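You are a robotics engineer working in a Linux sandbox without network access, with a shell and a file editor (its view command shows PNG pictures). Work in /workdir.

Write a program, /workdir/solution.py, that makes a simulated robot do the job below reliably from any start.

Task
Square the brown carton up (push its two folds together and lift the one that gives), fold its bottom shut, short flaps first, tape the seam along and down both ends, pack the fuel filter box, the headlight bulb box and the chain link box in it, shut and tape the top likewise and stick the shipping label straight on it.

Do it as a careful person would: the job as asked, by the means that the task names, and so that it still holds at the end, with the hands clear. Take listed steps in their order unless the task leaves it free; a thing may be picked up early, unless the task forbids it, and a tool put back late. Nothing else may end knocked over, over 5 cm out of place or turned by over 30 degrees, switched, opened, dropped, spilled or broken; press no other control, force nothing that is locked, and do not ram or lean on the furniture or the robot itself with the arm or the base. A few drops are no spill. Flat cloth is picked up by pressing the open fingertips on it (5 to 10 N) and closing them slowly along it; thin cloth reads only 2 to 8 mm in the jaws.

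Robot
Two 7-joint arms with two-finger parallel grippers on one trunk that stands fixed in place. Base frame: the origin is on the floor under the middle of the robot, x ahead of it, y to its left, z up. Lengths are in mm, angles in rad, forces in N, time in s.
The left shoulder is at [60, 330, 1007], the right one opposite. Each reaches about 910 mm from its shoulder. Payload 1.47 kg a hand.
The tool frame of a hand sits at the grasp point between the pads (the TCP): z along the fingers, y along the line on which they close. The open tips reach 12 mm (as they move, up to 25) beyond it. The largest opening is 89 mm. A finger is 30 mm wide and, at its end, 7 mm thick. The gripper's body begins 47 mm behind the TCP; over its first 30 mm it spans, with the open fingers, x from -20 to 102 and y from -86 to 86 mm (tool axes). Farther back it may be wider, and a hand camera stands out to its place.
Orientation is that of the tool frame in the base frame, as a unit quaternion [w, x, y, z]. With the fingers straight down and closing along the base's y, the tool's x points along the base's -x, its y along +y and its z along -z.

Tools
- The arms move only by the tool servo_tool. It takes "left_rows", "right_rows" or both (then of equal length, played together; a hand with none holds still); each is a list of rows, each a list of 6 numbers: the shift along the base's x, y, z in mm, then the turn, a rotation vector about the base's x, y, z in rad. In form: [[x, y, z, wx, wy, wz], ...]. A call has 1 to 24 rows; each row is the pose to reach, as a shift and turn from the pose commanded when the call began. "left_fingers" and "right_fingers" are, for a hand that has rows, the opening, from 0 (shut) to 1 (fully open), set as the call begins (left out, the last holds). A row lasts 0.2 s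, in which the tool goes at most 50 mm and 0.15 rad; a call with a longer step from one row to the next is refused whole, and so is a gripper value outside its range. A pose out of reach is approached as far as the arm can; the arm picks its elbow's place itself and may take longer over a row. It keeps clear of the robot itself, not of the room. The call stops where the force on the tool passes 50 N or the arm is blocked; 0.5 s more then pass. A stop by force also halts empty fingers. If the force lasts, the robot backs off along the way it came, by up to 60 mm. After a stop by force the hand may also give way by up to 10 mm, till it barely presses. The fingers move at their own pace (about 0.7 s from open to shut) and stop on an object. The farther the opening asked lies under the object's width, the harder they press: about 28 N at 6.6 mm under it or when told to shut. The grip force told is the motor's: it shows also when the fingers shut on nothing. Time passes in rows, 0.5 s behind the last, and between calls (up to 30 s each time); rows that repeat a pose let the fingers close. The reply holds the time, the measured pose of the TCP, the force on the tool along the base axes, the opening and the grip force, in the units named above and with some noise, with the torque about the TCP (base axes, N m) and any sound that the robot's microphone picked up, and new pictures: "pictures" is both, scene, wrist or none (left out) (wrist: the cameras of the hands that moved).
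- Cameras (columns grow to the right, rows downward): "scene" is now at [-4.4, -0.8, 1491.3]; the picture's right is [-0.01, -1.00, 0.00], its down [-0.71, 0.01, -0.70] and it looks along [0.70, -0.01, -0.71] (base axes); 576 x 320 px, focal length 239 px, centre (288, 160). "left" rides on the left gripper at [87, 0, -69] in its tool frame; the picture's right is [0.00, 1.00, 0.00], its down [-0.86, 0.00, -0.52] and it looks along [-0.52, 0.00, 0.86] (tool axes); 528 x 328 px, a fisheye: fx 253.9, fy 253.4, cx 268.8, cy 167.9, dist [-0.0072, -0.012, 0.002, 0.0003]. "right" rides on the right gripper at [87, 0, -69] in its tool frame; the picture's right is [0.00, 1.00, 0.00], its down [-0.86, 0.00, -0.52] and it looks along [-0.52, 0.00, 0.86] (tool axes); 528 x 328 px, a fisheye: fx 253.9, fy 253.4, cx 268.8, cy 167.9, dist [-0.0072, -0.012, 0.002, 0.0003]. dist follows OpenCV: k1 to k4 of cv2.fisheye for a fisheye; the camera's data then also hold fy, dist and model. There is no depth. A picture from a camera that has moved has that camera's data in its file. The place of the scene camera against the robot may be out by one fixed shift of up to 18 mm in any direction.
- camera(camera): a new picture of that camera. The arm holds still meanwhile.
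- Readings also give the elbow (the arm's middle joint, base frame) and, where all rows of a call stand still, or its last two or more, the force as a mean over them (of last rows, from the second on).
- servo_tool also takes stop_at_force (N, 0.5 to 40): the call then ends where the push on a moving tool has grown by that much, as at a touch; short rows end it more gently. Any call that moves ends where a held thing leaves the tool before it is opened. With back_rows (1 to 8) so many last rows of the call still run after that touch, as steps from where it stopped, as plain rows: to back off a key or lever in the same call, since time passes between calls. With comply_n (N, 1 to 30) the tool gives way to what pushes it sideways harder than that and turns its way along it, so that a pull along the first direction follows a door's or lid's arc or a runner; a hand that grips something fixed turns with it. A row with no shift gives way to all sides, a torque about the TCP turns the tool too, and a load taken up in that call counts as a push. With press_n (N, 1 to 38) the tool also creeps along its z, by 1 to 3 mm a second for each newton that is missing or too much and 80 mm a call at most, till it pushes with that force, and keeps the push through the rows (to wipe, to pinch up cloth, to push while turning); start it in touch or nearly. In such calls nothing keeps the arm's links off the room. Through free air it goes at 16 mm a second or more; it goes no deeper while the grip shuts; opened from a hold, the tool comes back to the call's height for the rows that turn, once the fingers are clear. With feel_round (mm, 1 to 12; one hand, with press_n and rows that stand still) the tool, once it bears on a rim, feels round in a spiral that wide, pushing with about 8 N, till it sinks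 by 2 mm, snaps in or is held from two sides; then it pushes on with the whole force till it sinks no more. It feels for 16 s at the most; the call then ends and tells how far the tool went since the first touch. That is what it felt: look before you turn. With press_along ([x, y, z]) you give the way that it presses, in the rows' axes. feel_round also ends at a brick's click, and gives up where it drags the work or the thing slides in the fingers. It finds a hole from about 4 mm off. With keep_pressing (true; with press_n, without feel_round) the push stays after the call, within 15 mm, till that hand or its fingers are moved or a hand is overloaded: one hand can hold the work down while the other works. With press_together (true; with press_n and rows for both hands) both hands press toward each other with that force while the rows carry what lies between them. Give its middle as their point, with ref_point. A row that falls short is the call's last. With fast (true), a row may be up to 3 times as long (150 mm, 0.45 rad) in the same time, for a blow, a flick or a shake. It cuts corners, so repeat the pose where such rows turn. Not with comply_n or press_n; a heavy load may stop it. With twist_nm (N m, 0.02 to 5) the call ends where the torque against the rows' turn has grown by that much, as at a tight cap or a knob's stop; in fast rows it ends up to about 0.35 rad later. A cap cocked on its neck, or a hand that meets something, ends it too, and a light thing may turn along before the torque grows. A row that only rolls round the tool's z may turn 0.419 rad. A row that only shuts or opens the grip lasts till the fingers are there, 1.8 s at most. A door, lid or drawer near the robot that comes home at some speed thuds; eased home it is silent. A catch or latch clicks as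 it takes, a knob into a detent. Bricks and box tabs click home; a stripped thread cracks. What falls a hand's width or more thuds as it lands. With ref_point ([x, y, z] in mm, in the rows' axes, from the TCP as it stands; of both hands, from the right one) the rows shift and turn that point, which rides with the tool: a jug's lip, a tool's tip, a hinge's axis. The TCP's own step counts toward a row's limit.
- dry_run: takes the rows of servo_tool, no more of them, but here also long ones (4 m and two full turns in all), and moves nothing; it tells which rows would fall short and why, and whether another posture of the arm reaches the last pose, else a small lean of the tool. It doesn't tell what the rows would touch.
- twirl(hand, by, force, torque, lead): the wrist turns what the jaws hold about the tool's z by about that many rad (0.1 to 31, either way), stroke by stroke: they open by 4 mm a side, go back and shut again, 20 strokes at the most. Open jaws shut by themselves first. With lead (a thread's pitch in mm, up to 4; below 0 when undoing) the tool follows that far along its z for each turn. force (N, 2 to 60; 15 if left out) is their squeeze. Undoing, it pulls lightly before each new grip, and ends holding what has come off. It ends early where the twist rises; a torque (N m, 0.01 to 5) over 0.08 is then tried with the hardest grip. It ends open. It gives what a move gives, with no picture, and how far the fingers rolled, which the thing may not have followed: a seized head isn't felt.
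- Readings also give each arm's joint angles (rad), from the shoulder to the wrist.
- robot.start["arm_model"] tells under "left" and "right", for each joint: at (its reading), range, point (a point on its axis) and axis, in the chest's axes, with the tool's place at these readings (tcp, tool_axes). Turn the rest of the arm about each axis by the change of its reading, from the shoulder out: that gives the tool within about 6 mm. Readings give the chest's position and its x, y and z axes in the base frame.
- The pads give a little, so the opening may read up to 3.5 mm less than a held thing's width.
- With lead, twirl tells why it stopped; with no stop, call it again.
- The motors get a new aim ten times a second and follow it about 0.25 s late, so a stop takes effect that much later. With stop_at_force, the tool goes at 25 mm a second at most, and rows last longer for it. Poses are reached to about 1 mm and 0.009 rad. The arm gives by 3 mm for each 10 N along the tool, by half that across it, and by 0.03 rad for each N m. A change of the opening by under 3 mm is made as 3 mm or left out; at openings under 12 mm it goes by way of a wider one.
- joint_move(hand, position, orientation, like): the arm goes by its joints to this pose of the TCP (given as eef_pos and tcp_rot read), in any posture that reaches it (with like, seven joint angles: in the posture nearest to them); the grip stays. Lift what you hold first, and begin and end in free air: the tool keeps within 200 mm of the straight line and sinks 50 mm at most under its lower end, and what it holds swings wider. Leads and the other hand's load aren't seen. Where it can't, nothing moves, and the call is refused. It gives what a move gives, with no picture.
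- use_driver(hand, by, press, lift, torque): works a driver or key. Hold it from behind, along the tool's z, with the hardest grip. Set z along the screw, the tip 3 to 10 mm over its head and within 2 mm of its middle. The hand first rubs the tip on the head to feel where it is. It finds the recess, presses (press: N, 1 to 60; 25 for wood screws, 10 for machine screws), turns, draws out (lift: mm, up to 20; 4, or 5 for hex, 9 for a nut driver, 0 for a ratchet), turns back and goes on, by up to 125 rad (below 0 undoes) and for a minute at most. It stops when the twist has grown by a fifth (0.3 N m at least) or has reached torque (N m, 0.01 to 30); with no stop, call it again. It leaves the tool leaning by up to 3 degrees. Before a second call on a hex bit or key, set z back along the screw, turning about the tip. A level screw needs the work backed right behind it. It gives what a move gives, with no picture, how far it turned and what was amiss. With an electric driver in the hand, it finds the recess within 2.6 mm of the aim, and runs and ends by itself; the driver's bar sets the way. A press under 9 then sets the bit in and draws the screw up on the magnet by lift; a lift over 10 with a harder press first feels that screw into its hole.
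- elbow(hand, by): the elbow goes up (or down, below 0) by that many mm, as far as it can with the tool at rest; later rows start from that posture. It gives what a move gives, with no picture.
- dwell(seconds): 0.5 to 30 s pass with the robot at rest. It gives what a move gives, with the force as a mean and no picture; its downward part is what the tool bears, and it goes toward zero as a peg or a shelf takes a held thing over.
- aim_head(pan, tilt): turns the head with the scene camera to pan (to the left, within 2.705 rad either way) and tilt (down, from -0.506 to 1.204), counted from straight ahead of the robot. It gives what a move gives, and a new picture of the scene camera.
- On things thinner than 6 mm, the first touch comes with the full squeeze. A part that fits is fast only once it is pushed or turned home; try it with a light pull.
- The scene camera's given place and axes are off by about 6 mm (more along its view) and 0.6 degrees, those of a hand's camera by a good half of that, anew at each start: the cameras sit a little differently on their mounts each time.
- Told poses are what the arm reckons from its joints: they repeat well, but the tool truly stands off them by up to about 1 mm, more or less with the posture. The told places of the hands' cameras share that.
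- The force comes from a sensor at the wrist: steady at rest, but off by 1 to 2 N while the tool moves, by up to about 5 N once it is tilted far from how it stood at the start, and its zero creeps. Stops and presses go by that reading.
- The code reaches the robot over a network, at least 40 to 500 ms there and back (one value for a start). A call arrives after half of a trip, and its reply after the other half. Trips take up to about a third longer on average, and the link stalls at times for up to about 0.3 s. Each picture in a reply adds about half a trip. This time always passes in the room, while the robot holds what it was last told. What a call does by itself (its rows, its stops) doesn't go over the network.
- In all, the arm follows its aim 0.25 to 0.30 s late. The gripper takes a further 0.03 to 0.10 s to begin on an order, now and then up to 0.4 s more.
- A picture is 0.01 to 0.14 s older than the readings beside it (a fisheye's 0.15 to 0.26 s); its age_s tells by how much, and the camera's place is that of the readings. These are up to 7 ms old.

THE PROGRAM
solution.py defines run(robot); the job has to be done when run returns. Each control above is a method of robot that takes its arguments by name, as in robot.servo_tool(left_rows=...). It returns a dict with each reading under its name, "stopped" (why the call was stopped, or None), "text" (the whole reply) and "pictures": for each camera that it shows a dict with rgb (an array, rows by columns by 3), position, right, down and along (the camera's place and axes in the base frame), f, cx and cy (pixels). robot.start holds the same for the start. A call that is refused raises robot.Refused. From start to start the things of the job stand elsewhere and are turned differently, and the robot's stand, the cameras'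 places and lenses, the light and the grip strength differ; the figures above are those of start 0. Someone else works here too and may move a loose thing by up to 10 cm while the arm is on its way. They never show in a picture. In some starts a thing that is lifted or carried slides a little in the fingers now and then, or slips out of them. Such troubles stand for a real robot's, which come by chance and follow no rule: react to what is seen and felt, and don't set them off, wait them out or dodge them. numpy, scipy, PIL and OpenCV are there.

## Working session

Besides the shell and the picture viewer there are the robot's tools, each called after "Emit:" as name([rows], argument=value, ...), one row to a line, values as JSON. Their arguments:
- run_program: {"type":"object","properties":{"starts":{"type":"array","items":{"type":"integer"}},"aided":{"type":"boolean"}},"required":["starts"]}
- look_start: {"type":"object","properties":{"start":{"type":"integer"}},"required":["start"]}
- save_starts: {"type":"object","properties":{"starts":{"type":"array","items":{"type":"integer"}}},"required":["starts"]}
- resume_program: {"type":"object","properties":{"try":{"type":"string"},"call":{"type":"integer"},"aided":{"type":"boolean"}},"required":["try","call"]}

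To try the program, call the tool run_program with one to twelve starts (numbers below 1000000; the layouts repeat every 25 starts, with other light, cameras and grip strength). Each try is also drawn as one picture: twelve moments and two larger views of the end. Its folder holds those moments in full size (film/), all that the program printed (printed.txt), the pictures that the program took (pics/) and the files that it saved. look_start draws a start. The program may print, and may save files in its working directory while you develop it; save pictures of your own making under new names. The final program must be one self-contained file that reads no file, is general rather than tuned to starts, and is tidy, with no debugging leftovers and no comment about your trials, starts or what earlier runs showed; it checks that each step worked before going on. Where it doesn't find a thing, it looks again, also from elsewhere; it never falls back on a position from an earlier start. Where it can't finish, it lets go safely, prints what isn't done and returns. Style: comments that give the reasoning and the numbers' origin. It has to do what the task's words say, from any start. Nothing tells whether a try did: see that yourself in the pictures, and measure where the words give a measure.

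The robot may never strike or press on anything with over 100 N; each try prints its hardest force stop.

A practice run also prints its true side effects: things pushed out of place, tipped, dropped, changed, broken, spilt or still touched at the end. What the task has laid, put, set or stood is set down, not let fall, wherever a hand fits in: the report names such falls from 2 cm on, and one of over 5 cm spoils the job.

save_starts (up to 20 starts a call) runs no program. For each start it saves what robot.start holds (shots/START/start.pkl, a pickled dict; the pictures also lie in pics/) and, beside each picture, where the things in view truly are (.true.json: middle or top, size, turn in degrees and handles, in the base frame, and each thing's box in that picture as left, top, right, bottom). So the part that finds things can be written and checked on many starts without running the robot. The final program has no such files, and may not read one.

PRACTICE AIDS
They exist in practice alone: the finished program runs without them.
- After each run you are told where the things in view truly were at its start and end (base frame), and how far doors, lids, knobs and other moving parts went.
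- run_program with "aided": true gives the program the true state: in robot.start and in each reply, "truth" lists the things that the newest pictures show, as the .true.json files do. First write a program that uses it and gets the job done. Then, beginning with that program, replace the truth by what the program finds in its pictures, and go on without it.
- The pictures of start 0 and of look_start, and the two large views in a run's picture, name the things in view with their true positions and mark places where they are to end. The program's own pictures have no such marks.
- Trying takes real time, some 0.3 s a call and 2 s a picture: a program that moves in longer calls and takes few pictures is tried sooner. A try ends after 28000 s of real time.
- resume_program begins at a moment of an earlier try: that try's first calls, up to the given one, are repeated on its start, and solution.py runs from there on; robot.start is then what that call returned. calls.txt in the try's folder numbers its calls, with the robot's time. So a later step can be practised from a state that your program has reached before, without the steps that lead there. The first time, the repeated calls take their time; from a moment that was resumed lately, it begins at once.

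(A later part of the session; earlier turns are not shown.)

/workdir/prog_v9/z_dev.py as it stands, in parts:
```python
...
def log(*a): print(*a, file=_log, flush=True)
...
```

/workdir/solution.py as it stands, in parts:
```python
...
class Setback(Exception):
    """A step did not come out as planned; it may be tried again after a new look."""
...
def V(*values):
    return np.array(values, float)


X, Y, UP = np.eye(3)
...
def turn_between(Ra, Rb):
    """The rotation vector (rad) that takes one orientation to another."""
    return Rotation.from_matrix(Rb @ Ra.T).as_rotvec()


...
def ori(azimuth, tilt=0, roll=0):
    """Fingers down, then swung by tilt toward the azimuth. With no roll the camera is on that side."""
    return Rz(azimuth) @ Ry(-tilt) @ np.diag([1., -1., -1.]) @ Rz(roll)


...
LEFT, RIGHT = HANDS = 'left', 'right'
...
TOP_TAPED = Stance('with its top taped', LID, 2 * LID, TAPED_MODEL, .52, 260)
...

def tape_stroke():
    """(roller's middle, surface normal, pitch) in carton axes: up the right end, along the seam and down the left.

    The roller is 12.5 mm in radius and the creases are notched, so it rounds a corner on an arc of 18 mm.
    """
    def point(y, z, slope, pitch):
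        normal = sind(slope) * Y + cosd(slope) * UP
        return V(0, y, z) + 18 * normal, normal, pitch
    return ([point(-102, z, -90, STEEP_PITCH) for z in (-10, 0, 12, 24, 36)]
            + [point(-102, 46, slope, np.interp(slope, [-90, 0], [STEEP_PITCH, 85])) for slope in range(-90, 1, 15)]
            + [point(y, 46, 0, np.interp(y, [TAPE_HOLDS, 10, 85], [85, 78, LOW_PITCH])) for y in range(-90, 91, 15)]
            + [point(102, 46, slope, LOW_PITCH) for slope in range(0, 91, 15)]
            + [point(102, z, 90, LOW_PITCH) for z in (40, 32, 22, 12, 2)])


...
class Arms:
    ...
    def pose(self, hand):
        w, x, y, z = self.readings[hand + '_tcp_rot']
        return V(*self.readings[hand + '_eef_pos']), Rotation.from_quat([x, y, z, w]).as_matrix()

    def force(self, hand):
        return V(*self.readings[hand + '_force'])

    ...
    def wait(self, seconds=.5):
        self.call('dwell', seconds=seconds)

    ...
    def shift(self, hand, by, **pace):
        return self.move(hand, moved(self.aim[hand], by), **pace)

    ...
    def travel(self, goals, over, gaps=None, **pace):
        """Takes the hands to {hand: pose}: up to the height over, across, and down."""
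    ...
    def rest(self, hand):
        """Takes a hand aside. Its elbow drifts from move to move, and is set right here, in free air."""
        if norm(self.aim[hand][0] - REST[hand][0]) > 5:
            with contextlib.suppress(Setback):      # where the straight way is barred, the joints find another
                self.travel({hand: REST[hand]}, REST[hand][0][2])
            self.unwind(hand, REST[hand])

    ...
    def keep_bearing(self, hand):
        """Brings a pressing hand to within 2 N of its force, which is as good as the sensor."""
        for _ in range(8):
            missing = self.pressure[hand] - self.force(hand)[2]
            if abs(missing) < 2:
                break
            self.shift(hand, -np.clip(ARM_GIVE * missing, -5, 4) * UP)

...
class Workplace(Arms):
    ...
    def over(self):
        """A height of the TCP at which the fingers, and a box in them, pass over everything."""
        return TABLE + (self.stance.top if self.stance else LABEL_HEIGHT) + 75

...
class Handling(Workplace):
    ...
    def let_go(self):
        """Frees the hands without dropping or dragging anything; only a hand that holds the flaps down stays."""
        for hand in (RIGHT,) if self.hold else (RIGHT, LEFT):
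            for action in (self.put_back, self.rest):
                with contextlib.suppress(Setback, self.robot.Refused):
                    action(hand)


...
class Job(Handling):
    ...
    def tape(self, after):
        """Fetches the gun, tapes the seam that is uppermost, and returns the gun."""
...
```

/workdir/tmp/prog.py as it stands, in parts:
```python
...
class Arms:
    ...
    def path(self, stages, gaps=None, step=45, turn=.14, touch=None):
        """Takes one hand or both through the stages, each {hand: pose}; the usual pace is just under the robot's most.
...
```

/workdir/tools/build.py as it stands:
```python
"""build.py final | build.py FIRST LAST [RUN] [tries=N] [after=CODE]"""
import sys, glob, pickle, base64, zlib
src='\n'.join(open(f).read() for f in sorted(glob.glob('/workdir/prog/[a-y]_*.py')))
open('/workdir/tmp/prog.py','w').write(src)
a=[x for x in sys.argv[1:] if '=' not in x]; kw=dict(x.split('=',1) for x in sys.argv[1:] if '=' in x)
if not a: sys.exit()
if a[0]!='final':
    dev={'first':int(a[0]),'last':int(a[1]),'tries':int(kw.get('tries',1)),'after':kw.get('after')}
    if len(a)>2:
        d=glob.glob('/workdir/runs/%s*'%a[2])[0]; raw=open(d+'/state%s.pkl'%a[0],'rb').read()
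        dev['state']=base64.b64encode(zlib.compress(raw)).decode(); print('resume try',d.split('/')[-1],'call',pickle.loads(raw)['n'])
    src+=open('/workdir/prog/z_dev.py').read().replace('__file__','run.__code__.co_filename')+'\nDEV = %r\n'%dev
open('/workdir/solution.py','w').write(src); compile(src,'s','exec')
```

View /workdir/tmp/m.png

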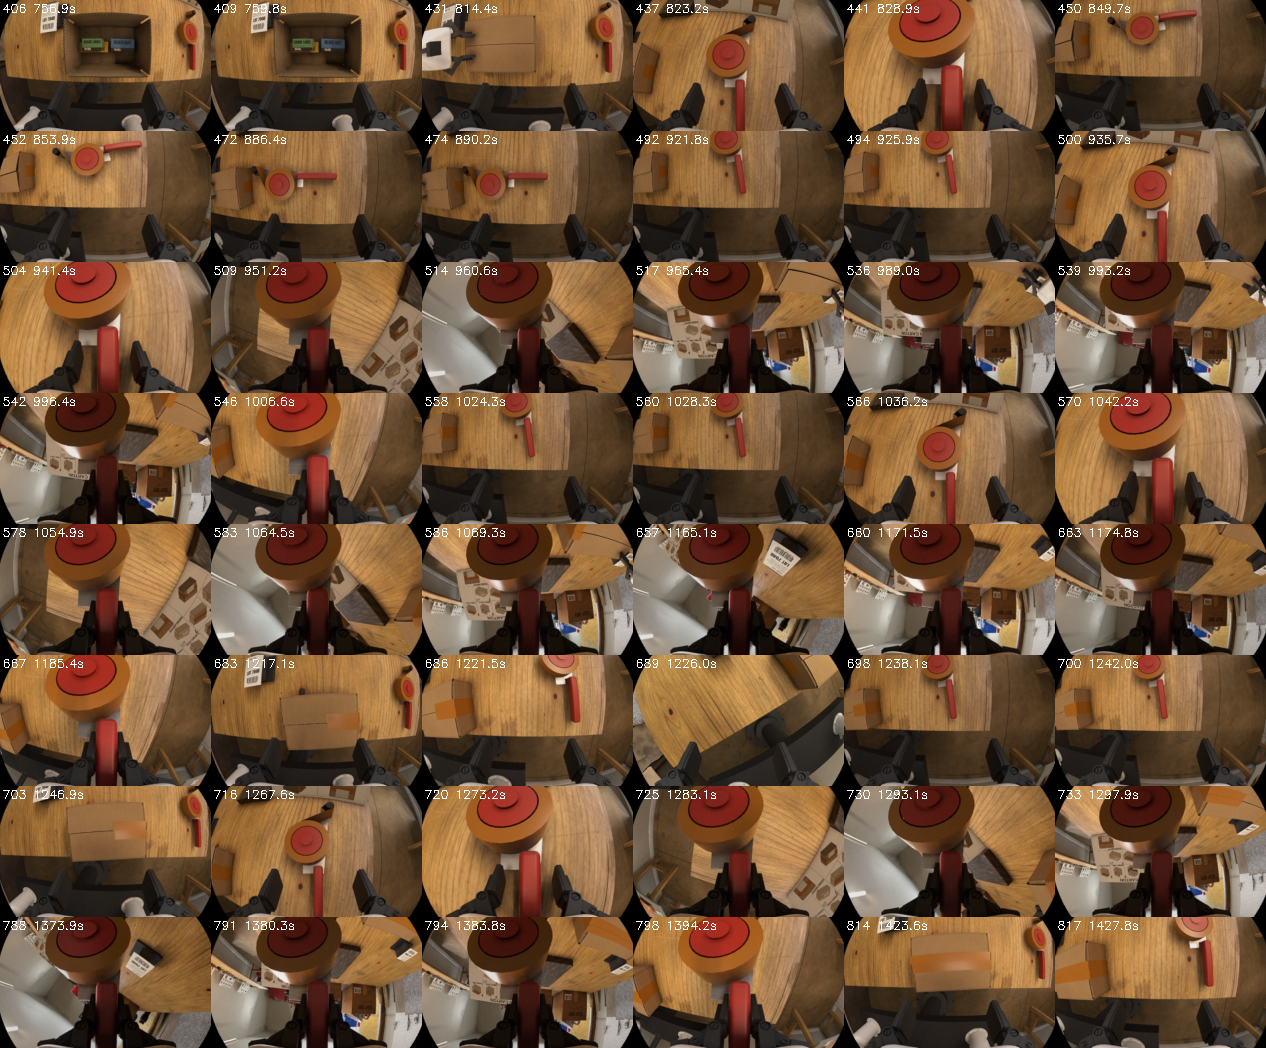

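```bash
cd /workdir
python3 tools/build.py 4 3 070_start152 'after=
job.rest(RIGHT)
job.travel({RIGHT:(V(470,-450,835),ori(0))},job.over(),{RIGHT:0})
for i in range(4):
    job.shift(RIGHT,-25*UP,step=2,touch=3); log("# off1",job.pose(LEFT)[0],job.pose(LEFT)[0]-job.aim[LEFT][0],job.force(LEFT)); job.shift(RIGHT,12*UP); job.wait(3); job.keep_bearing(LEFT); log("# off2",job.pose(LEFT)[0],job.pose(LEFT)[0]-job.aim[LEFT][0],job.force(LEFT),np.degrees(turn_between(job.aim[LEFT][1],job.pose(LEFT)[1])))
job.tape(BOTTOM_TAPED)
'
```

```text
resume try 070_start152 call 128
```

Emit:
resume_program(try="070_start152", call=128, aided=true)

```text
start 152: the program ran to its end; ended at 532 s after 151 calls; force stops 0; side effects: none; picture: runs/075_start152/film.png
truly, at the start (base frame, mm): brown carton middle [550.0, -185.0, 802.0], turned -90.0 degrees; fuel filter box middle [477.0, 179.0, 822.0], turned -147.0 degrees; brown carton inside top [508.0, -185.0, 878.0], turned -90.0 degrees; headlight bulb box middle [433.0, 63.0, 820.0], turned -59.0 degrees; chain link box middle [627.0, 164.0, 814.0], turned -51.0 degrees; shipping label middle [622.0, 40.0, 875.0], turned -90.0 degrees; brown carton back bottom flap middle [464.0, -335.0, 811.0], turned to 0.0 degrees (shut 90.0, open 0.0); brown carton front bottom flap middle [464.0, -185.0, 802.0], turned to 0.0 degrees (shut 90.0, open 0.0); brown carton left bottom flap middle [468.0, -155.0, 808.0], turned to 0.0 degrees (shut 90.0, open 0.0); brown carton back wall middle [550.0, -335.0, 811.0], turned to 178.0 degrees (shut 90.0, open 0.0); brown carton left wall middle [550.0, -155.0, 808.0], turned to 2.0 degrees (shut 90.0, open 0.0); label stand middle [640.0, 40.0, 837.0], turned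 -90.0 degrees; brown carton back top flap middle [636.0, -335.0, 811.0], turned to 0.0 degrees (shut 90.0, open 0.0); brown carton left top flap middle [632.0, -155.0, 808.0], turned to 0.0 degrees (shut 90.0, open 0.0); brown carton front top flap middle [636.0, -185.0, 802.0], turned to 0.0 degrees (shut 90.0, open 0.0)
truly, at the end (base frame, mm): brown carton middle [432.0, -180.0, 924.0], turned -90.0 degrees; fuel filter box middle [477.0, 179.0, 822.0], turned -147.0 degrees; brown carton inside top [509.0, -180.0, 966.0], turned -90.0 degrees; headlight bulb box middle [433.0, 63.0, 820.0], turned -59.0 degrees; chain link box middle [627.0, 164.0, 814.0], turned -51.0 degrees; shipping label middle [622.0, 40.0, 875.0], turned -90.0 degrees; brown carton right wall middle [508.0, -288.0, 924.0], turned to 88.9 degrees (shut 90.0, open 0.0); brown carton right bottom flap middle [509.0, -250.0, 968.0], turned to 89.7 degrees (shut 90.0, open 0.0); brown carton left wall middle [510.0, -75.0, 924.0], turned to 88.9 degrees (shut 90.0, open 0.0); brown carton left bottom flap middle [509.0, -113.0, 968.0], turned to 89.7 degrees (shut 90.0, open 0.0); red tape gun middle [555.0, -578.0, 829.0], turned 10.0 degrees; brown carton right top flap middle [508.0, -288.0, 842.0], turned to -0.0 degrees (shut 90.0, open 0.0); brown carton front bottom flap middle [470.0, -180.0, 972.0], turned to 90.0 degrees (shut 90.0, open 0.0); brown carton left top flap middle [510.0, -75.0, 842.0], turned to 0.0 degrees (shut 90.0, open 0.0); brown carton back bottom flap middle [547.0, -183.0, 972.0], turned to 89.6 degrees (shut 90.0, open 0.0); label stand middle [640.0, 40.0, 837.0], turned -90.0 degrees
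truly, parts that move: brown carton back bottom flap turns from 90 (shut) to 0 (open) degrees: 0 at the start, 0 to 90.1 on the way, 89.6 at the end; brown carton front bottom flap turns from 90 (shut) to 0 (open) degrees: 0 at the start, 0 to 90.3 on the way, 90 at the end; brown carton left bottom flap turns from 90 (shut) to 0 (open) degrees: 0 at the start, 0 to 90 on the way, 89.7 at the end; brown carton back wall turns from 90 (shut) to 0 (open) degrees: 178 at the start, 91.1 to 178 on the way, 91.1 at the end; brown carton left wall turns from 90 (shut) to 0 (open) degrees: 2 at the start, 2 to 88.9 on the way, 88.9 at the end; brown carton back top flap turns from 90 (shut) to 0 (open) degrees: 0 at the start, 0 to 8.3 on the way, 8.3 at the end; brown carton left top flap turns from 90 (shut) to 0 (open) degrees: 0 at the start, 0 to 0 on the way, 0 at the end; brown carton front top flap turns from 90 (shut) to 0 (open) degrees: 0 at the start, -2.5 to 0.6 on the way, 0.3 at the end
```

```bash
cd /workdir; grep -E "# off|hold_aside|SETB|tape$|bear" runs/075*/log.txt | cut -c1-170 | grep -v keep_bearing; echo; grep -E "hold_aside| bear" runs/071*/log.txt | cut -c1-150
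```

```text
# off1 [ 502.5 -105.3 1004.7] [ 3.4 -1.3 16.5] [-2.1  0.7  5.8]
# off2 [ 504.2 -104.9 1000.1] [ 5.1 -0.9 22.9] [-1.5  1.1 13.9] [-1.4 -1.1  0.1]
# off1 [ 504.7 -104.8 1004.9] [ 5.6 -0.8 27.7] [-2.3  1.   5.9]
# off2 [ 505.8 -104.9  999.9] [ 6.7 -0.9 35. ] [-2.3  1.5 15.2] [-2.1 -1.5  0.1]
# off1 [ 506.5 -104.7 1004.6] [ 7.4 -0.7 39.7] [-2.2  0.8  5.8]
# off2 [ 508.2 -104.4 1000. ] [ 9.1 -0.4 47.4] [-3.1  1.9 15. ] [-2.9 -1.8  0.1]
# off1 [ 508.8 -104.5 1004.5] [ 9.7 -0.5 51.9] [-2.3  0.8  6. ]
# off2 [ 510.3 -104.2 1000. ] [11.2 -0.2 59.5] [-2.6  2.  15.6] [-3.6 -2.1  0.1]
 205 hold_aside:1481   L[509,-94,1023|F -0.6,-0.2,0.4|g48] !short 48 q 0.6,0.2,-0.1,1.9,1.0,0.8,-1.6 bbf90 fbf90 lbf90 lw89 rbf90 C 432,-178,924 y-90 t90  
 206 hold_aside:1482   L[448,-94,1023|F -0.8,-0.3,0.6|g48] !short 48 q 0.7,0.0,-0.0,2.1,1.1,0.7,-1.6   
 207 hold_aside:1484   L[414,-161,1069|F -0.6,-0.1,0.4|g0] !short 48 q 1.2,0.2,0.1,2.2,1.0,-0.8,-1.5   
 210 hold_aside:1486   L[424,-176,1009|F -1.1,-0.4,0.9|g0]   
 211 bear:928   L[425,-175,993|F -1.9,2.7,8.9|g0] bbf90 fbf90 lbf90 lw89 rbf90 C 431,-178,924 y-90 t90  
0.75 0.73 tape
0.71 0.68 tape

 175 hold_aside:1481   L[500,-94,1022|F -0.8,-0.2,0.8|g49] r[F 0,-1,4] bbf90 fbf90 lbf90 lw89 rbf90 C 427,-178,924 y-90 t90  
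 176 hold_aside:1482   L[439,-94,1023|F -0.6,0.0,0.3|g49] r[F 0,-1,5]   
 177 hold_aside:1484   L[406,-161,1022|F -0.4,-0.1,0.3|g0] r[F 0,-0,4]   
 180 hold_aside:1486   L[425,-177,1010|F -0.3,0.1,1.0|g0] r[F 0,-1,4]   
 181 bear:928   L[426,-176,993|F -1.8,1.9,7.7|g0] r[F 0,-1,4]   
```

```bash
cd /workdir; python3 - <<'EOF'
def load(d): return [(int(c[0]),float(c[1]),c[-1]) for c in (l.split() for l in open('runs/%s/calls.txt'%d)) if c[0].isdigit()]
def show(C,a,b): print(' '.join('%d%s:%.1f'%(n,k[0],t-C[i-1][1]) for i,(n,t,k) in enumerate(C) if a<=n<=b))
C=load('074_start177'); show(C,518,536); show(C,587,657)
for d in ('074_start173','072_start163'):
    C=load(d); js=[i for i,(n,t,k) in enumerate(C) if k=='joint_move' and all(x[2]=='servo_tool' for x in C[i-18:i]) and i>300]; n=C[js[0]][0]; print(d); show(C,n-8,n+10)
EOF
ls runs/074_start177/film runs | grep -E "png|059_start102|064_start113"
```

```text
518s:2.7 519s:0.9 520s:0.9 521s:0.9 522s:0.9 523s:1.3 524s:1.5 525s:0.9 526s:1.5 527s:1.6 528s:1.3 529s:1.3 530s:1.3 531s:1.3 532s:1.3 533s:1.2 534s:1.6 535d:1.1 536c:0.1
587s:2.6 588s:0.9 589s:1.0 590s:0.9 591s:0.8 592s:1.0 593s:1.2 594s:1.5 595s:1.5 596s:1.3 597s:1.3 598s:1.3 599s:1.3 600s:0.9 601s:1.3 602s:1.3 603s:1.3 604s:1.3 605s:1.5 606s:1.5 607s:1.5 608s:1.5 609s:1.5 610s:1.5 611s:1.3 612s:1.7 613s:1.7 614s:3.3 615j:1.4 616d:1.2 617s:0.9 618s:1.3 619s:0.9 620s:0.9 621s:0.9 622s:0.9 623s:2.1 624s:1.5 625s:2.3 626s:2.9 627s:2.9 628s:2.9 629s:2.9 630s:2.3 631s:1.5 632s:0.9 633s:0.9 634s:0.9 635s:0.9 636s:0.9 637s:0.9 638s:1.0 639s:1.0 640s:0.9 641s:0.9 642s:0.9 643s:0.9 644s:0.9 645s:0.9 646s:1.2 647s:1.1 648s:1.1 649s:1.3 650s:1.3 651s:1.3 652s:1.3 653s:1.1 654s:1.1 655s:1.5 656d:1.2 657c:0.1
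074_start173
475s:1.4 476s:1.4 477s:1.4 478s:1.4 479s:1.4 480s:1.2 481s:1.2 482s:4.8 483j:1.3 484d:1.1 485s:1.0 486s:1.2 487s:0.8 488s:0.7 489s:0.8 490s:2.0 491s:1.5 492s:2.1 493s:2.9
072_start163
449s:1.5 450s:1.4 451s:1.5 452s:1.4 453s:1.5 454s:2.1 455s:1.8 456s:4.1 457j:1.2 458d:1.1 459s:1.0 460s:1.2 461s:0.9 462s:0.9 463s:0.8 464s:2.1 465s:1.4 466s:2.3 467s:2.9
059_start102
064_start113
00_0s.png
01_51s.png
02_94s.png
03_168s.png
04_238s.png
05_374s.png
06_523s.png
07_756s.png
08_885s.png
09_1089s.png
10_1273s.png
11_1526s.png
```

```bash
cd /workdir; python3 - <<'EOF'
import cv2,numpy as np,glob,os
d='runs/074_start177'
fs=sorted((int(os.path.basename(f).split('_')[0]),f) for f in glob.glob(d+'/pics/*.png'))[3:]
cams=[int(l.split()[0]) for l in open(d+'/calls.txt') if l.split()[-1]=='camera']; P=dict(zip(cams,[f for n,f in fs]))
A=[]
for f in ('08_885s','09_1089s'):
    im=cv2.imread(d+'/film/%s.png'%f); h,w=im.shape[:2]; A.append(cv2.resize(im[int(.25*h):int(.58*h),int(.4*w):int(.66*w)],(560,400),interpolation=cv2.INTER_CUBIC))
B=[cv2.resize(cv2.imread(P[n])[0:140,340:528],(280,208),interpolation=cv2.INTER_CUBIC) for n in (517,536,542,586)]
cv2.imwrite('tmp/m.png',np.vstack([np.hstack(A),np.hstack(B)]))
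EOF
```

```text
(no output)
```

View /workdir/tmp/m.png

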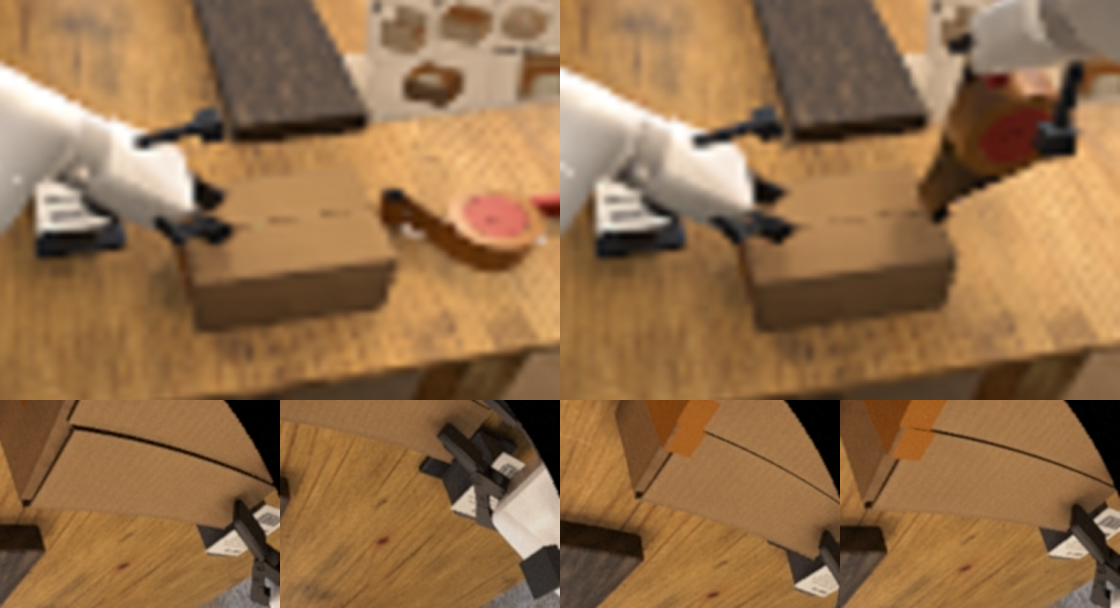

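```bash
cd /workdir; cat > tmp/after177.txt <<'EOF'
job.rest(RIGHT)
job.travel({RIGHT:(V(470,-450,835),ori(0))},job.over(),{RIGHT:0})
for i in range(3):
    job.shift(RIGHT,-25*UP,step=2,touch=3); job.shift(RIGHT,12*UP); job.wait(3); job.keep_bearing(LEFT); log("# off",job.pose(LEFT)[0],job.pose(LEFT)[0]-job.aim[LEFT][0],job.force(LEFT),np.degrees(turn_between(job.aim[LEFT][1],job.pose(LEFT)[1])))
def cut(full=tape_stroke):
    globals()['tape_stroke']=full
    yield from full()[:11]
    raise Setback('cut')
globals()['tape_stroke']=cut
try: job.tape(TOP_TAPED)
except Setback as e: log('# off',e); job.let_go()
job.tape(TOP_TAPED)
EOF
python3 tools/build.py 12 11 059_start102 "after=$(cat tmp/after177.txt)"; python3 -c "
import pickle;print({k:(v if k in ('gun_home','hold','pressure','stance') else '') for k,v in pickle.load(open('runs/059_start102/state12.pkl','rb'))['job'].items()})"; cat runs/059_start102/printed.txt
```

```text
resume try 059_start102 call 410
{'aim': '', 'holding': '', 'mount': '', 'cast': '', 'pressure': {'right': np.float64(15.4), 'left': np.float64(15.3)}, 'heard': '', 'places': '', 'near_edge': '', 'left_edge': '', 'carton': '', 'stance': 'Stance with its top shut', 'hold': 'seam', 'bench': '', 'gun_home': None, 'seat': '', 'label_skew': ''}
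```

Emit:
resume_program(try="059_start102", call=410, aided=true)

```text
start 102: the program ran to its end; ended at 1334 s after 212 calls; force stops 0; side effects: none; picture: runs/076_start102/film.png
truly, at the start (base frame, mm): brown carton middle [550.0, -185.0, 802.0], turned -90.0 degrees; fuel filter box middle [477.0, 179.0, 822.0], turned -147.0 degrees; brown carton inside top [508.0, -185.0, 878.0], turned -90.0 degrees; headlight bulb box middle [433.0, 63.0, 820.0], turned -59.0 degrees; chain link box middle [627.0, 164.0, 814.0], turned -51.0 degrees; shipping label middle [622.0, 40.0, 875.0], turned -90.0 degrees; brown carton left bottom flap middle [468.0, -155.0, 808.0], turned to 0.0 degrees (shut 90.0, open 0.0); brown carton front bottom flap middle [464.0, -185.0, 802.0], turned to 0.0 degrees (shut 90.0, open 0.0); brown carton left wall middle [550.0, -155.0, 808.0], turned to 2.0 degrees (shut 90.0, open 0.0); brown carton back bottom flap middle [464.0, -335.0, 811.0], turned to 0.0 degrees (shut 90.0, open 0.0); brown carton back wall middle [550.0, -335.0, 811.0], turned to 178.0 degrees (shut 90.0, open 0.0); label stand middle [640.0, 40.0, 837.0], turned -90.0 degrees; brown carton left top flap middle [632.0, -155.0, 808.0], turned to 0.0 degrees (shut 90.0, open 0.0); brown carton front top flap middle [636.0, -185.0, 802.0], turned to 0.0 degrees (shut 90.0, open 0.0); brown carton back top flap middle [636.0, -335.0, 811.0], turned to 0.0 degrees (shut 90.0, open 0.0)
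truly, at the end (base frame, mm): brown carton middle [586.0, -183.0, 850.0], turned -91.0 degrees; shipping label middle [622.0, 40.0, 875.0], turned -90.0 degrees; red tape gun middle [551.0, -579.0, 829.0], turned 9.0 degrees; brown carton right wall middle [508.0, -288.0, 850.0], turned to 90.1 degrees (shut 90.0, open 0.0); brown carton right top flap middle [509.0, -250.0, 894.0], turned to 89.7 degrees (shut 90.0, open 0.0); brown carton left wall middle [511.0, -75.0, 850.0], turned to 90.1 degrees (shut 90.0, open 0.0); label stand middle [640.0, 40.0, 837.0], turned -90.0 degrees; brown carton left top flap middle [511.0, -113.0, 894.0], turned to 89.7 degrees (shut 90.0, open 0.0); brown carton back top flap middle [471.0, -181.0, 898.0], turned to 89.9 degrees (shut 90.0, open 0.0); brown carton front top flap middle [548.0, -182.0, 898.0], turned to 89.9 degrees (shut 90.0, open 0.0); brown carton back wall middle [433.0, -180.0, 850.0], turned to 89.9 degrees (shut 90.0, open 0.0); carton leaflet middle [869.0, -560.0, 924.0], turned -90.0 degrees
truly, parts that move: brown carton left bottom flap turns from 90 (shut) to 0 (open) degrees: 0 at the start, 0 to 90 on the way, 89.7 at the end; brown carton front bottom flap turns from 90 (shut) to 0 (open) degrees: 0 at the start, 0 to 90.3 on the way, 90 at the end; brown carton left wall turns from 90 (shut) to 0 (open) degrees: 2 at the start, 2 to 135 on the way, 90.1 at the end; brown carton back bottom flap turns from 90 (shut) to 0 (open) degrees: 0 at the start, 0 to 90.3 on the way, 90 at the end; brown carton back wall turns from 90 (shut) to 0 (open) degrees: 178 at the start, 45 to 178 on the way, 89.9 at the end; brown carton left top flap turns from 90 (shut) to 0 (open) degrees: 0 at the start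, 0 to 90 on the way, 89.7 at the end; brown carton front top flap turns from 90 (shut) to 0 (open) degrees: 0 at the start, -1.1 to 90.3 on the way, 89.9 at the end; brown carton back top flap turns from 90 (shut) to 0 (open) degrees: 0 at the start, -1.1 to 90.3 on the way, 89.9 at the end
```

```bash
cd /workdir; grep -E "# off|hold_aside|SETB|STOP|tape$|bear" runs/076*/log.txt | cut -c1-250 | grep -v keep_bearing
```

```text
# off [ 510.  -105.5  926.3] [ 4.  -0.8 23.9] [-4.3  3.  14.3] [-1.1 -0.5 -0. ]
# off [ 511.8 -105.5  926.3] [ 5.8 -0.8 34.2] [-4.6  3.  14.2] [-1.6 -0.6 -0.2]
# off [ 513.4 -105.9  926.1] [ 7.4 -1.2 44.2] [-4.4  3.4 14.2] [-2.2 -0.7 -0.4]
# off cut
 550 hold_aside:1481   L[514,-96,952|F -0.2,0.1,0.4|g48] !short 44 q 0.7,0.3,-0.1,1.9,1.1,0.8,-1.8   
 551 hold_aside:1482   L[454,-96,953|F -0.2,0.4,0.3|g48] !short 45 q 0.7,0.1,-0.0,2.1,1.2,0.7,-1.8   
 552 hold_aside:1484   L[418,-164,994|F 0.1,0.4,0.6|g0] !short 45 q 1.2,0.4,-0.0,2.2,0.8,-0.9,-1.2 r[F -0,-1,4] bbf90 btf90 ftf90 lbf90 ltf90 lw90 rtf90 C 586,-182,850 y-91 t90  
 555 hold_aside:1486   L[430,-177,936|F -0.2,-0.4,1.0|g0]   
 556 bear:928   L[430,-176,919|F -1.9,1.5,7.2|g0]   
0.81 0.75 tape
0.68 0.70 tape
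```

```bash
cd /workdir; ls runs | tail -3; grep -c DEV solution.py; diff -r prog prog_v9 && echo "prog == v9"; cp final_v9.py solution.py; grep -n "pressure\|keep_bearing\|\.bear(" prog/*.py; grep -E "keep_bearing|touch" runs/076*/log.txt | cut -c1-130 | head -16
```

```text
074_start186
075_start152
076_start102
9
prog == v9
prog/d_arms.py:27:        self.pressure = {}                                      # the upward force that a pressing hand should read
prog/d_arms.py:143:        self.pressure[hand] = newtons + (self.force(hand)[2] if idle is None else idle)
prog/d_arms.py:145:        self.keep_bearing(hand)
prog/d_arms.py:148:    def keep_bearing(self, hand):
prog/d_arms.py:151:            missing = self.pressure[hand] - self.force(hand)[2]
prog/f_job.py:61:        self.bear(RIGHT, pose, 7)
prog/f_job.py:230:        if abs(self.bear(RIGHT, hold, HOLD_DOWN)) > 2 * BOARD:
prog/f_job.py:237:        if not -3 < self.bear(LEFT, near_flap_pose(middle, 90), HOLD_DOWN, idle) < 8:
prog/f_job.py:283:            self.keep_bearing(LEFT)
prog/f_job.py:295:        self.bear(LEFT, hold, HOLD_DOWN)
prog/f_job.py:311:        self.keep_bearing(LEFT)         # a touch of either hand makes both give way
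 415 dev:0   l[F -2,1,6] R[471,-450,824|F -0.3,-0.3,0.5|g0] bbf90 btf86 fbf90 ftf84 lbf90 ltf89 lw90 rtf89 C 585,-181,850 y-91 t90
 418 keep_bearing:938   L[510,-105,928|F -2.4,1.6,8.6|g48] !short 20 q 0.7,0.3,-0.1,1.9,1.2,0.7,-1.8 bbf90 btf88 fbf90 ftf87 lbf90
 419 keep_bearing:938   L[510,-106,927|F -3.6,2.3,11.9|g49] !short 23 q 0.7,0.3,-0.1,1.9,1.2,0.7,-1.8 bbf90 btf90 fbf90 ftf89 lbf9
 420 keep_bearing:938   L[510,-106,926|F -4.3,3.0,14.3|g49] !short 24 q 0.7,0.3,-0.1,1.9,1.2,0.7,-1.8   
 421 dev:0   l[F -3,1,6] R[470,-450,824|F -0.2,-0.2,0.4|g0] bbf90 btf86 fbf90 ftf84 lbf90 ltf90 lw90 rtf89 C 585,-181,850 y-91 t90
 424 keep_bearing:938   L[511,-106,928|F -2.7,1.2,8.4|g49] !short 30 q 0.7,0.3,-0.1,1.9,1.2,0.7,-1.8 bbf90 btf88 fbf90 ftf87 lbf90
 425 keep_bearing:938   L[512,-105,927|F -3.5,2.2,11.4|g49] !short 33 q 0.7,0.3,-0.1,1.9,1.2,0.7,-1.8 bbf90 btf90 fbf90 ftf88 lbf9
 426 keep_bearing:938   L[512,-106,926|F -4.6,3.0,14.2|g49] !short 35 q 0.7,0.3,-0.1,1.9,1.2,0.7,-1.8 bbf90 btf90 fbf90 ftf89 lbf9
 427 dev:0   l[F -3,2,6] R[470,-450,824|F -0.4,-0.2,0.6|g0] bbf90 btf86 fbf90 ftf84 lbf90 ltf90 lw90 rtf89 C 585,-181,850 y-91 t90
 430 keep_bearing:938   L[513,-106,928|F -2.8,1.7,8.2|g49] !short 40 q 0.7,0.3,-0.1,1.9,1.2,0.7,-1.8 bbf90 btf89 fbf90 ftf86 lbf90
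 431 keep_bearing:938   L[513,-106,926|F -3.4,2.4,11.6|g49] !short 43 q 0.7,0.3,-0.1,1.9,1.2,0.7,-1.8 bbf90 btf90 fbf90 ftf88 lbf9
 432 keep_bearing:938   L[513,-106,926|F -4.4,3.4,14.2|g49] !short 45 q 0.7,0.4,-0.1,1.9,1.2,0.7,-1.8   
 490 lower:1104   R[496,-606,832|F -0.3,-0.5,-2.6|g22]   touch
 512 keep_bearing:938   L[514,-107,926|F -1.2,1.9,8.5|g48] !short 49 q 0.7,0.4,-0.1,1.9,1.2,0.7,-1.8   
 513 keep_bearing:938   L[515,-107,926|F -2.9,3.1,13.4|g49] !short 53 q 0.7,0.4,-0.1,1.9,1.2,0.7,-1.9   
 557 keep_bearing:938   L[430,-176,919|F -3.4,3.0,12.0|g0]   
```

```bash
cd /workdir && cmp solution.py final_v9.py && echo same && wc -l solution.py && diff -rq prog prog_v9; ls; ls tries 2>/dev/null | tail -20
```

```text
same
1720 solution.py
final_v8.py
final_v9.py
pics
prog
prog_v1
prog_v2
prog_v3
prog_v4
prog_v5
prog_v6
prog_v7
prog_v8
prog_v9
runs
shots
solution.py
src
start0
tmp
tools
```

```bash
cd /workdir && cat -n prog/d_arms.py
```

```text
     1	# ================================================================ moving
     2	
     3	# Out of each other's way, and higher than the standing carton.
     4	REST = {LEFT: (V(450, 260, 1130), ori(-30, 25)), RIGHT: (V(450, -560, 1130), ori(20, 25))}
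     5	
     6	# Joint angles (rad): the usual posture, and those for taping. The right elbow out leaves the last joint its range,
     7	# and the left elbow back lets the right forearm pass.
     8	ELBOW_UP = 0, -.2, 0, 1.7, 0, 1.3, 0
     9	ELBOW_OUT = 2, -.6, -1.65, 1.6, -.55, 1.5, -2
    10	ELBOW_BACK = .95, .6, -.75, 2.2, .7, -.7, -.9
    11	
    12	ARM_GIVE = .6       # mm per N, of an arm pressing down with tilted fingers
    13	MOST_ROWS = 24      # in one call
    14	LADEN = {'step': 30, 'turn': .1}    # the pace with something in the hand, two thirds of the usual one
    15	
    16	
    17	class Arms:
    18	    """The robot's controls, in absolute poses."""
    19	
    20	    def __init__(self, robot):
    21	        self.robot = robot
    22	        self.readings = dict(robot.start)
    23	        self.aim = {hand: self.pose(hand) for hand in HANDS}    # the commanded poses
    24	        self.holding = dict.fromkeys(HANDS)                     # the pose in which to put a held thing back
    25	        self.mount = dict.fromkeys(HANDS, np.zeros(3))          # how far the cameras sit off their told places
    26	        self.cast = dict.fromkeys(HANDS, 0)                     # and how they tint their pictures
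    27	        self.pressure = {}                                      # the upward force that a pressing hand should read
    28	        self.heard = ''                                         # all sounds since it was last emptied
    29	
    30	    def call(self, control, **arguments):
    31	        reply = getattr(self.robot, control)(**arguments)
    32	        self.readings.update(reply)
    33	        self.heard += str(reply.get('heard', ''))
    34	        for hand in HANDS:
    35	            if self.holding[hand] and self.gap(hand) < 10:      # half of the thinnest load, the gun's handle
    36	                self.holding[hand], self.aim[hand] = None, self.pose(hand)
    37	                raise Setback(f'the {hand} hand has lost its load')
    38	        return reply
    39	
    40	    def pose(self, hand):
    41	        w, x, y, z = self.readings[hand + '_tcp_rot']
    42	        return V(*self.readings[hand + '_eef_pos']), Rotation.from_quat([x, y, z, w]).as_matrix()
    43	
    44	    def force(self, hand):
    45	        return V(*self.readings[hand + '_force'])
    46	
    47	    def gap(self, hand):
    48	        return self.readings[hand + '_finger_gap']
    49	
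    50	    def wait(self, seconds=.5):
    51	        self.call('dwell', seconds=seconds)
    52	
    53	    def unwind(self, hand, pose, posture=ELBOW_UP):
    54	        """Goes by the joints to a pose; the posture's first angle counts from the pose's direction."""
    55	        x, y, z, w = Rotation.from_matrix(pose[1]).as_quat().tolist()
    56	        swing = -SIDE[hand] * math.radians(heading(pose[0] - SHOULDER[hand]))
    57	        for _ in range(2):
    58	            try:
    59	                self.call('joint_move', hand=hand, position=pose[0].tolist(), orientation=[w, x, y, z],
    60	                          like=[swing + posture[0], *posture[1:]])
    61	                break
    62	            except self.robot.Refused:      # the joints' way would swing too wide: get nearer first
    63	                self.move(hand, pose)
    64	                self.call('elbow', hand=hand, by=200)
    65	        self.wait()
    66	        self.aim[hand] = self.pose(hand)
    67	
    68	    def rows(self, stages, step, turn):
    69	        """The stages, cut into rows of step mm and turn rad at most."""
    70	        rows, last = [], self.aim
    71	        for stage in stages:
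    72	            count = math.ceil(max(max(norm(p - last[hand][0]) / step, norm(turn_between(last[hand][1], R)) / turn, 1)
    73	                                  for hand, (p, R) in stage.items()))
    74	            rows += [{hand: blend(last[hand], stage[hand], (i + 1) / count) for hand in stage} for i in range(count)]
    75	            last = stage
    76	        return rows
    77	
    78	    def path(self, stages, gaps=None, step=45, turn=.14, touch=None):
    79	        """Takes one hand or both through the stages, each {hand: pose}; the usual pace is just under the robot's most.
    80	
    81	        With touch (N) it ends at a contact, and tells whether there was one.
    82	        """
    83	        hands, rows = list(stages[0]), self.rows(stages, step, turn)
    84	        for first in range(0, len(rows), MOST_ROWS):
    85	            batch = rows[first:first + MOST_ROWS]
    86	            arguments = {'stop_at_force': touch} if touch else {}
    87	            for hand in hands:
    88	                p, R = self.aim[hand]
    89	                arguments[hand + '_rows'] = [np.r_[row[hand][0] - p, turn_between(R, row[hand][1])].tolist()
    90	                                             for row in batch]
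    91	                if gaps and not first:
    92	                    arguments[hand + '_fingers'] = gaps[hand] / OPEN
    93	            reply = self.call('servo_tool', **arguments)
    94	            stopped = reply['stopped'] or ('out of reach' in reply['text'] and 'a pose is out of reach')
    95	            if not stopped:
    96	                self.aim.update(batch[-1])
    97	                continue
    98	            self.aim.update({hand: self.pose(hand) for hand in hands})
    99	            if 'left the tool' in stopped and not any(self.holding[hand] for hand in hands):
   100	                # Only card that lay between open fingers has come away: go on from the nearest row.
   101	                done = np.argmin([sum(norm(row[hand][0] - self.aim[hand][0]) for hand in hands) for row in batch])
   102	                return self.path(rows[first + done:], None, step, turn, touch)
   103	            if touch and 'as was asked' in stopped:
   104	                return True
   105	            raise Setback(stopped)
   106	        return False
   107	
   108	    def move(self, hand, *poses, gap=None, **pace):
   109	        return self.path([{hand: pose} for pose in poses], None if gap is None else {hand: gap}, **pace)
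   110	
   111	    def shift(self, hand, by, **pace):
   112	        return self.move(hand, moved(self.aim[hand], by), **pace)
   113	
   114	    def grip(self, hand, gap):
   115	        self.move(hand, self.aim[hand], gap=min(gap, OPEN))
   116	
   117	    def travel(self, goals, over, gaps=None, **pace):
   118	        """Takes the hands to {hand: pose}: up to the height over, across, and down."""
   119	        stages = [{}, {}, {}]
   120	        for hand, goal in goals.items():
   121	            if norm(self.force(hand)) < 3 and norm(self.aim[hand][0] - self.pose(hand)[0]) > 5:
   122	                self.aim[hand] = self.pose(hand)        # it has given way, as both hands do at a touch of either
   123	            start, end = (moved(pose, max(over - pose[0][2], 0) * UP) for pose in (self.aim[hand], goal))
   124	            # Half way as seen from the resting hand, so that the wrist never takes the way past its limit.
   125	            rest = REST[hand][1]
   126	            half = turned(rest, (turn_between(rest, start[1]) + turn_between(rest, end[1])) / 2)
   127	            for stage, pose in zip(stages, (start, ((start[0] + end[0]) / 2, half), end)):
   128	                stage[hand] = leaned_into_reach(hand, pose)
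   129	        self.path([*stages, goals], gaps, **pace)
   130	
   131	    def rest(self, hand):
   132	        """Takes a hand aside. Its elbow drifts from move to move, and is set right here, in free air."""
   133	        if norm(self.aim[hand][0] - REST[hand][0]) > 5:
   134	            with contextlib.suppress(Setback):      # where the straight way is barred, the joints find another
   135	                self.travel({hand: REST[hand]}, REST[hand][0][2])
   136	            self.unwind(hand, REST[hand])
   137	
   138	    def bear(self, hand, pose, newtons, idle=None):
   139	        """Presses down where the pose just touches; tells how far below it the hand came.
   140	
   141	        idle is the upward force read in free air, if the hand isn't there now.
   142	        """
   143	        self.pressure[hand] = newtons + (self.force(hand)[2] if idle is None else idle)
   144	        self.move(hand, moved(pose, -ARM_GIVE * newtons * UP), step=8)
   145	        self.keep_bearing(hand)
   146	        return pose[0][2] - self.pose(hand)[0][2]
   147	
   148	    def keep_bearing(self, hand):
   149	        """Brings a pressing hand to within 2 N of its force, which is as good as the sensor."""
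   150	        for _ in range(8):
   151	            missing = self.pressure[hand] - self.force(hand)[2]
   152	            if abs(missing) < 2:
   153	                break
   154	            self.shift(hand, -np.clip(ARM_GIVE * missing, -5, 4) * UP)
   155	
   156	    def picture(self, hand):
   157	        self.wait()     # the arm is still settling after a move, and a picture is up to 0.26 s old
   158	        pic = self.call('camera', camera=hand)['pictures'][hand]
   159	        return dict(pic, position=V(*pic['position']) + self.pose(hand)[1] @ self.mount[hand], cast=self.cast[hand])
   160	
   161	    def calibrate(self, hand, point):
   162	        """Finds how a camera sits, from the open fingertips against three patches of bright table near a point."""
   163	        pics = []
   164	        for shift in (V(0, 70, 250), V(-50, 0, 250), V(0, -70, 250)):
   165	            self.move(hand, (point + shift, ori(0, 45)), gap=OPEN)
   166	            pics.append(self.picture(hand))
   167	        self.mount[hand] = mount_error(pics)
   168	
```

```bash
cd /workdir && grep -n "bear\|pressure" prog/*.py && cat tools/build.py && ls runs | tail -8
```

```text
prog/c_poses.py:43:    The folds only give if they are pushed at the height of their creases (3.5 and 9.5 mm), so each hand bears with
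prog/c_poses.py:76:    The left ones bear with one corner, as a pivot. The right ones bear with a whole edge, which turns the carton
prog/d_arms.py:27:        self.pressure = {}                                      # the upward force that a pressing hand should read
prog/d_arms.py:138:    def bear(self, hand, pose, newtons, idle=None):
prog/d_arms.py:143:        self.pressure[hand] = newtons + (self.force(hand)[2] if idle is None else idle)
prog/d_arms.py:145:        self.keep_bearing(hand)
prog/d_arms.py:148:    def keep_bearing(self, hand):
prog/d_arms.py:151:            missing = self.pressure[hand] - self.force(hand)[2]
prog/f_job.py:61:        self.bear(RIGHT, pose, 7)
prog/f_job.py:230:        if abs(self.bear(RIGHT, hold, HOLD_DOWN)) > 2 * BOARD:
prog/f_job.py:237:        if not -3 < self.bear(LEFT, near_flap_pose(middle, 90), HOLD_DOWN, idle) < 8:
prog/f_job.py:283:            self.keep_bearing(LEFT)
prog/f_job.py:295:        self.bear(LEFT, hold, HOLD_DOWN)
prog/f_job.py:311:        self.keep_bearing(LEFT)         # a touch of either hand makes both give way
"""build.py final | build.py FIRST LAST [RUN] [tries=N] [after=CODE]"""
import sys, glob, pickle, base64, zlib
src='\n'.join(open(f).read() for f in sorted(glob.glob('/workdir/prog/[a-y]_*.py')))
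open('/workdir/tmp/prog.py','w').write(src)
a=[x for x in sys.argv[1:] if '=' not in x]; kw=dict(x.split('=',1) for x in sys.argv[1:] if '=' in x)
if not a: sys.exit()
if a[0]!='final':
    dev={'first':int(a[0]),'last':int(a[1]),'tries':int(kw.get('tries',1)),'after':kw.get('after')}
    if len(a)>2:
        d=glob.glob('/workdir/runs/%s*'%a[2])[0]; raw=open(d+'/state%s.pkl'%a[0],'rb').read()
        dev['state']=base64.b64encode(zlib.compress(raw)).decode(); print('resume try',d.split('/')[-1],'call',pickle.loads(raw)['n'])
    src+=open('/workdir/prog/z_dev.py').read().replace('__file__','run.__code__.co_filename')+'\nDEV = %r\n'%dev
open('/workdir/solution.py','w').write(src); compile(src,'s','exec')
074_start180
074_start181
074_start182
074_start183
074_start184
074_start186
075_start152
076_start102
```

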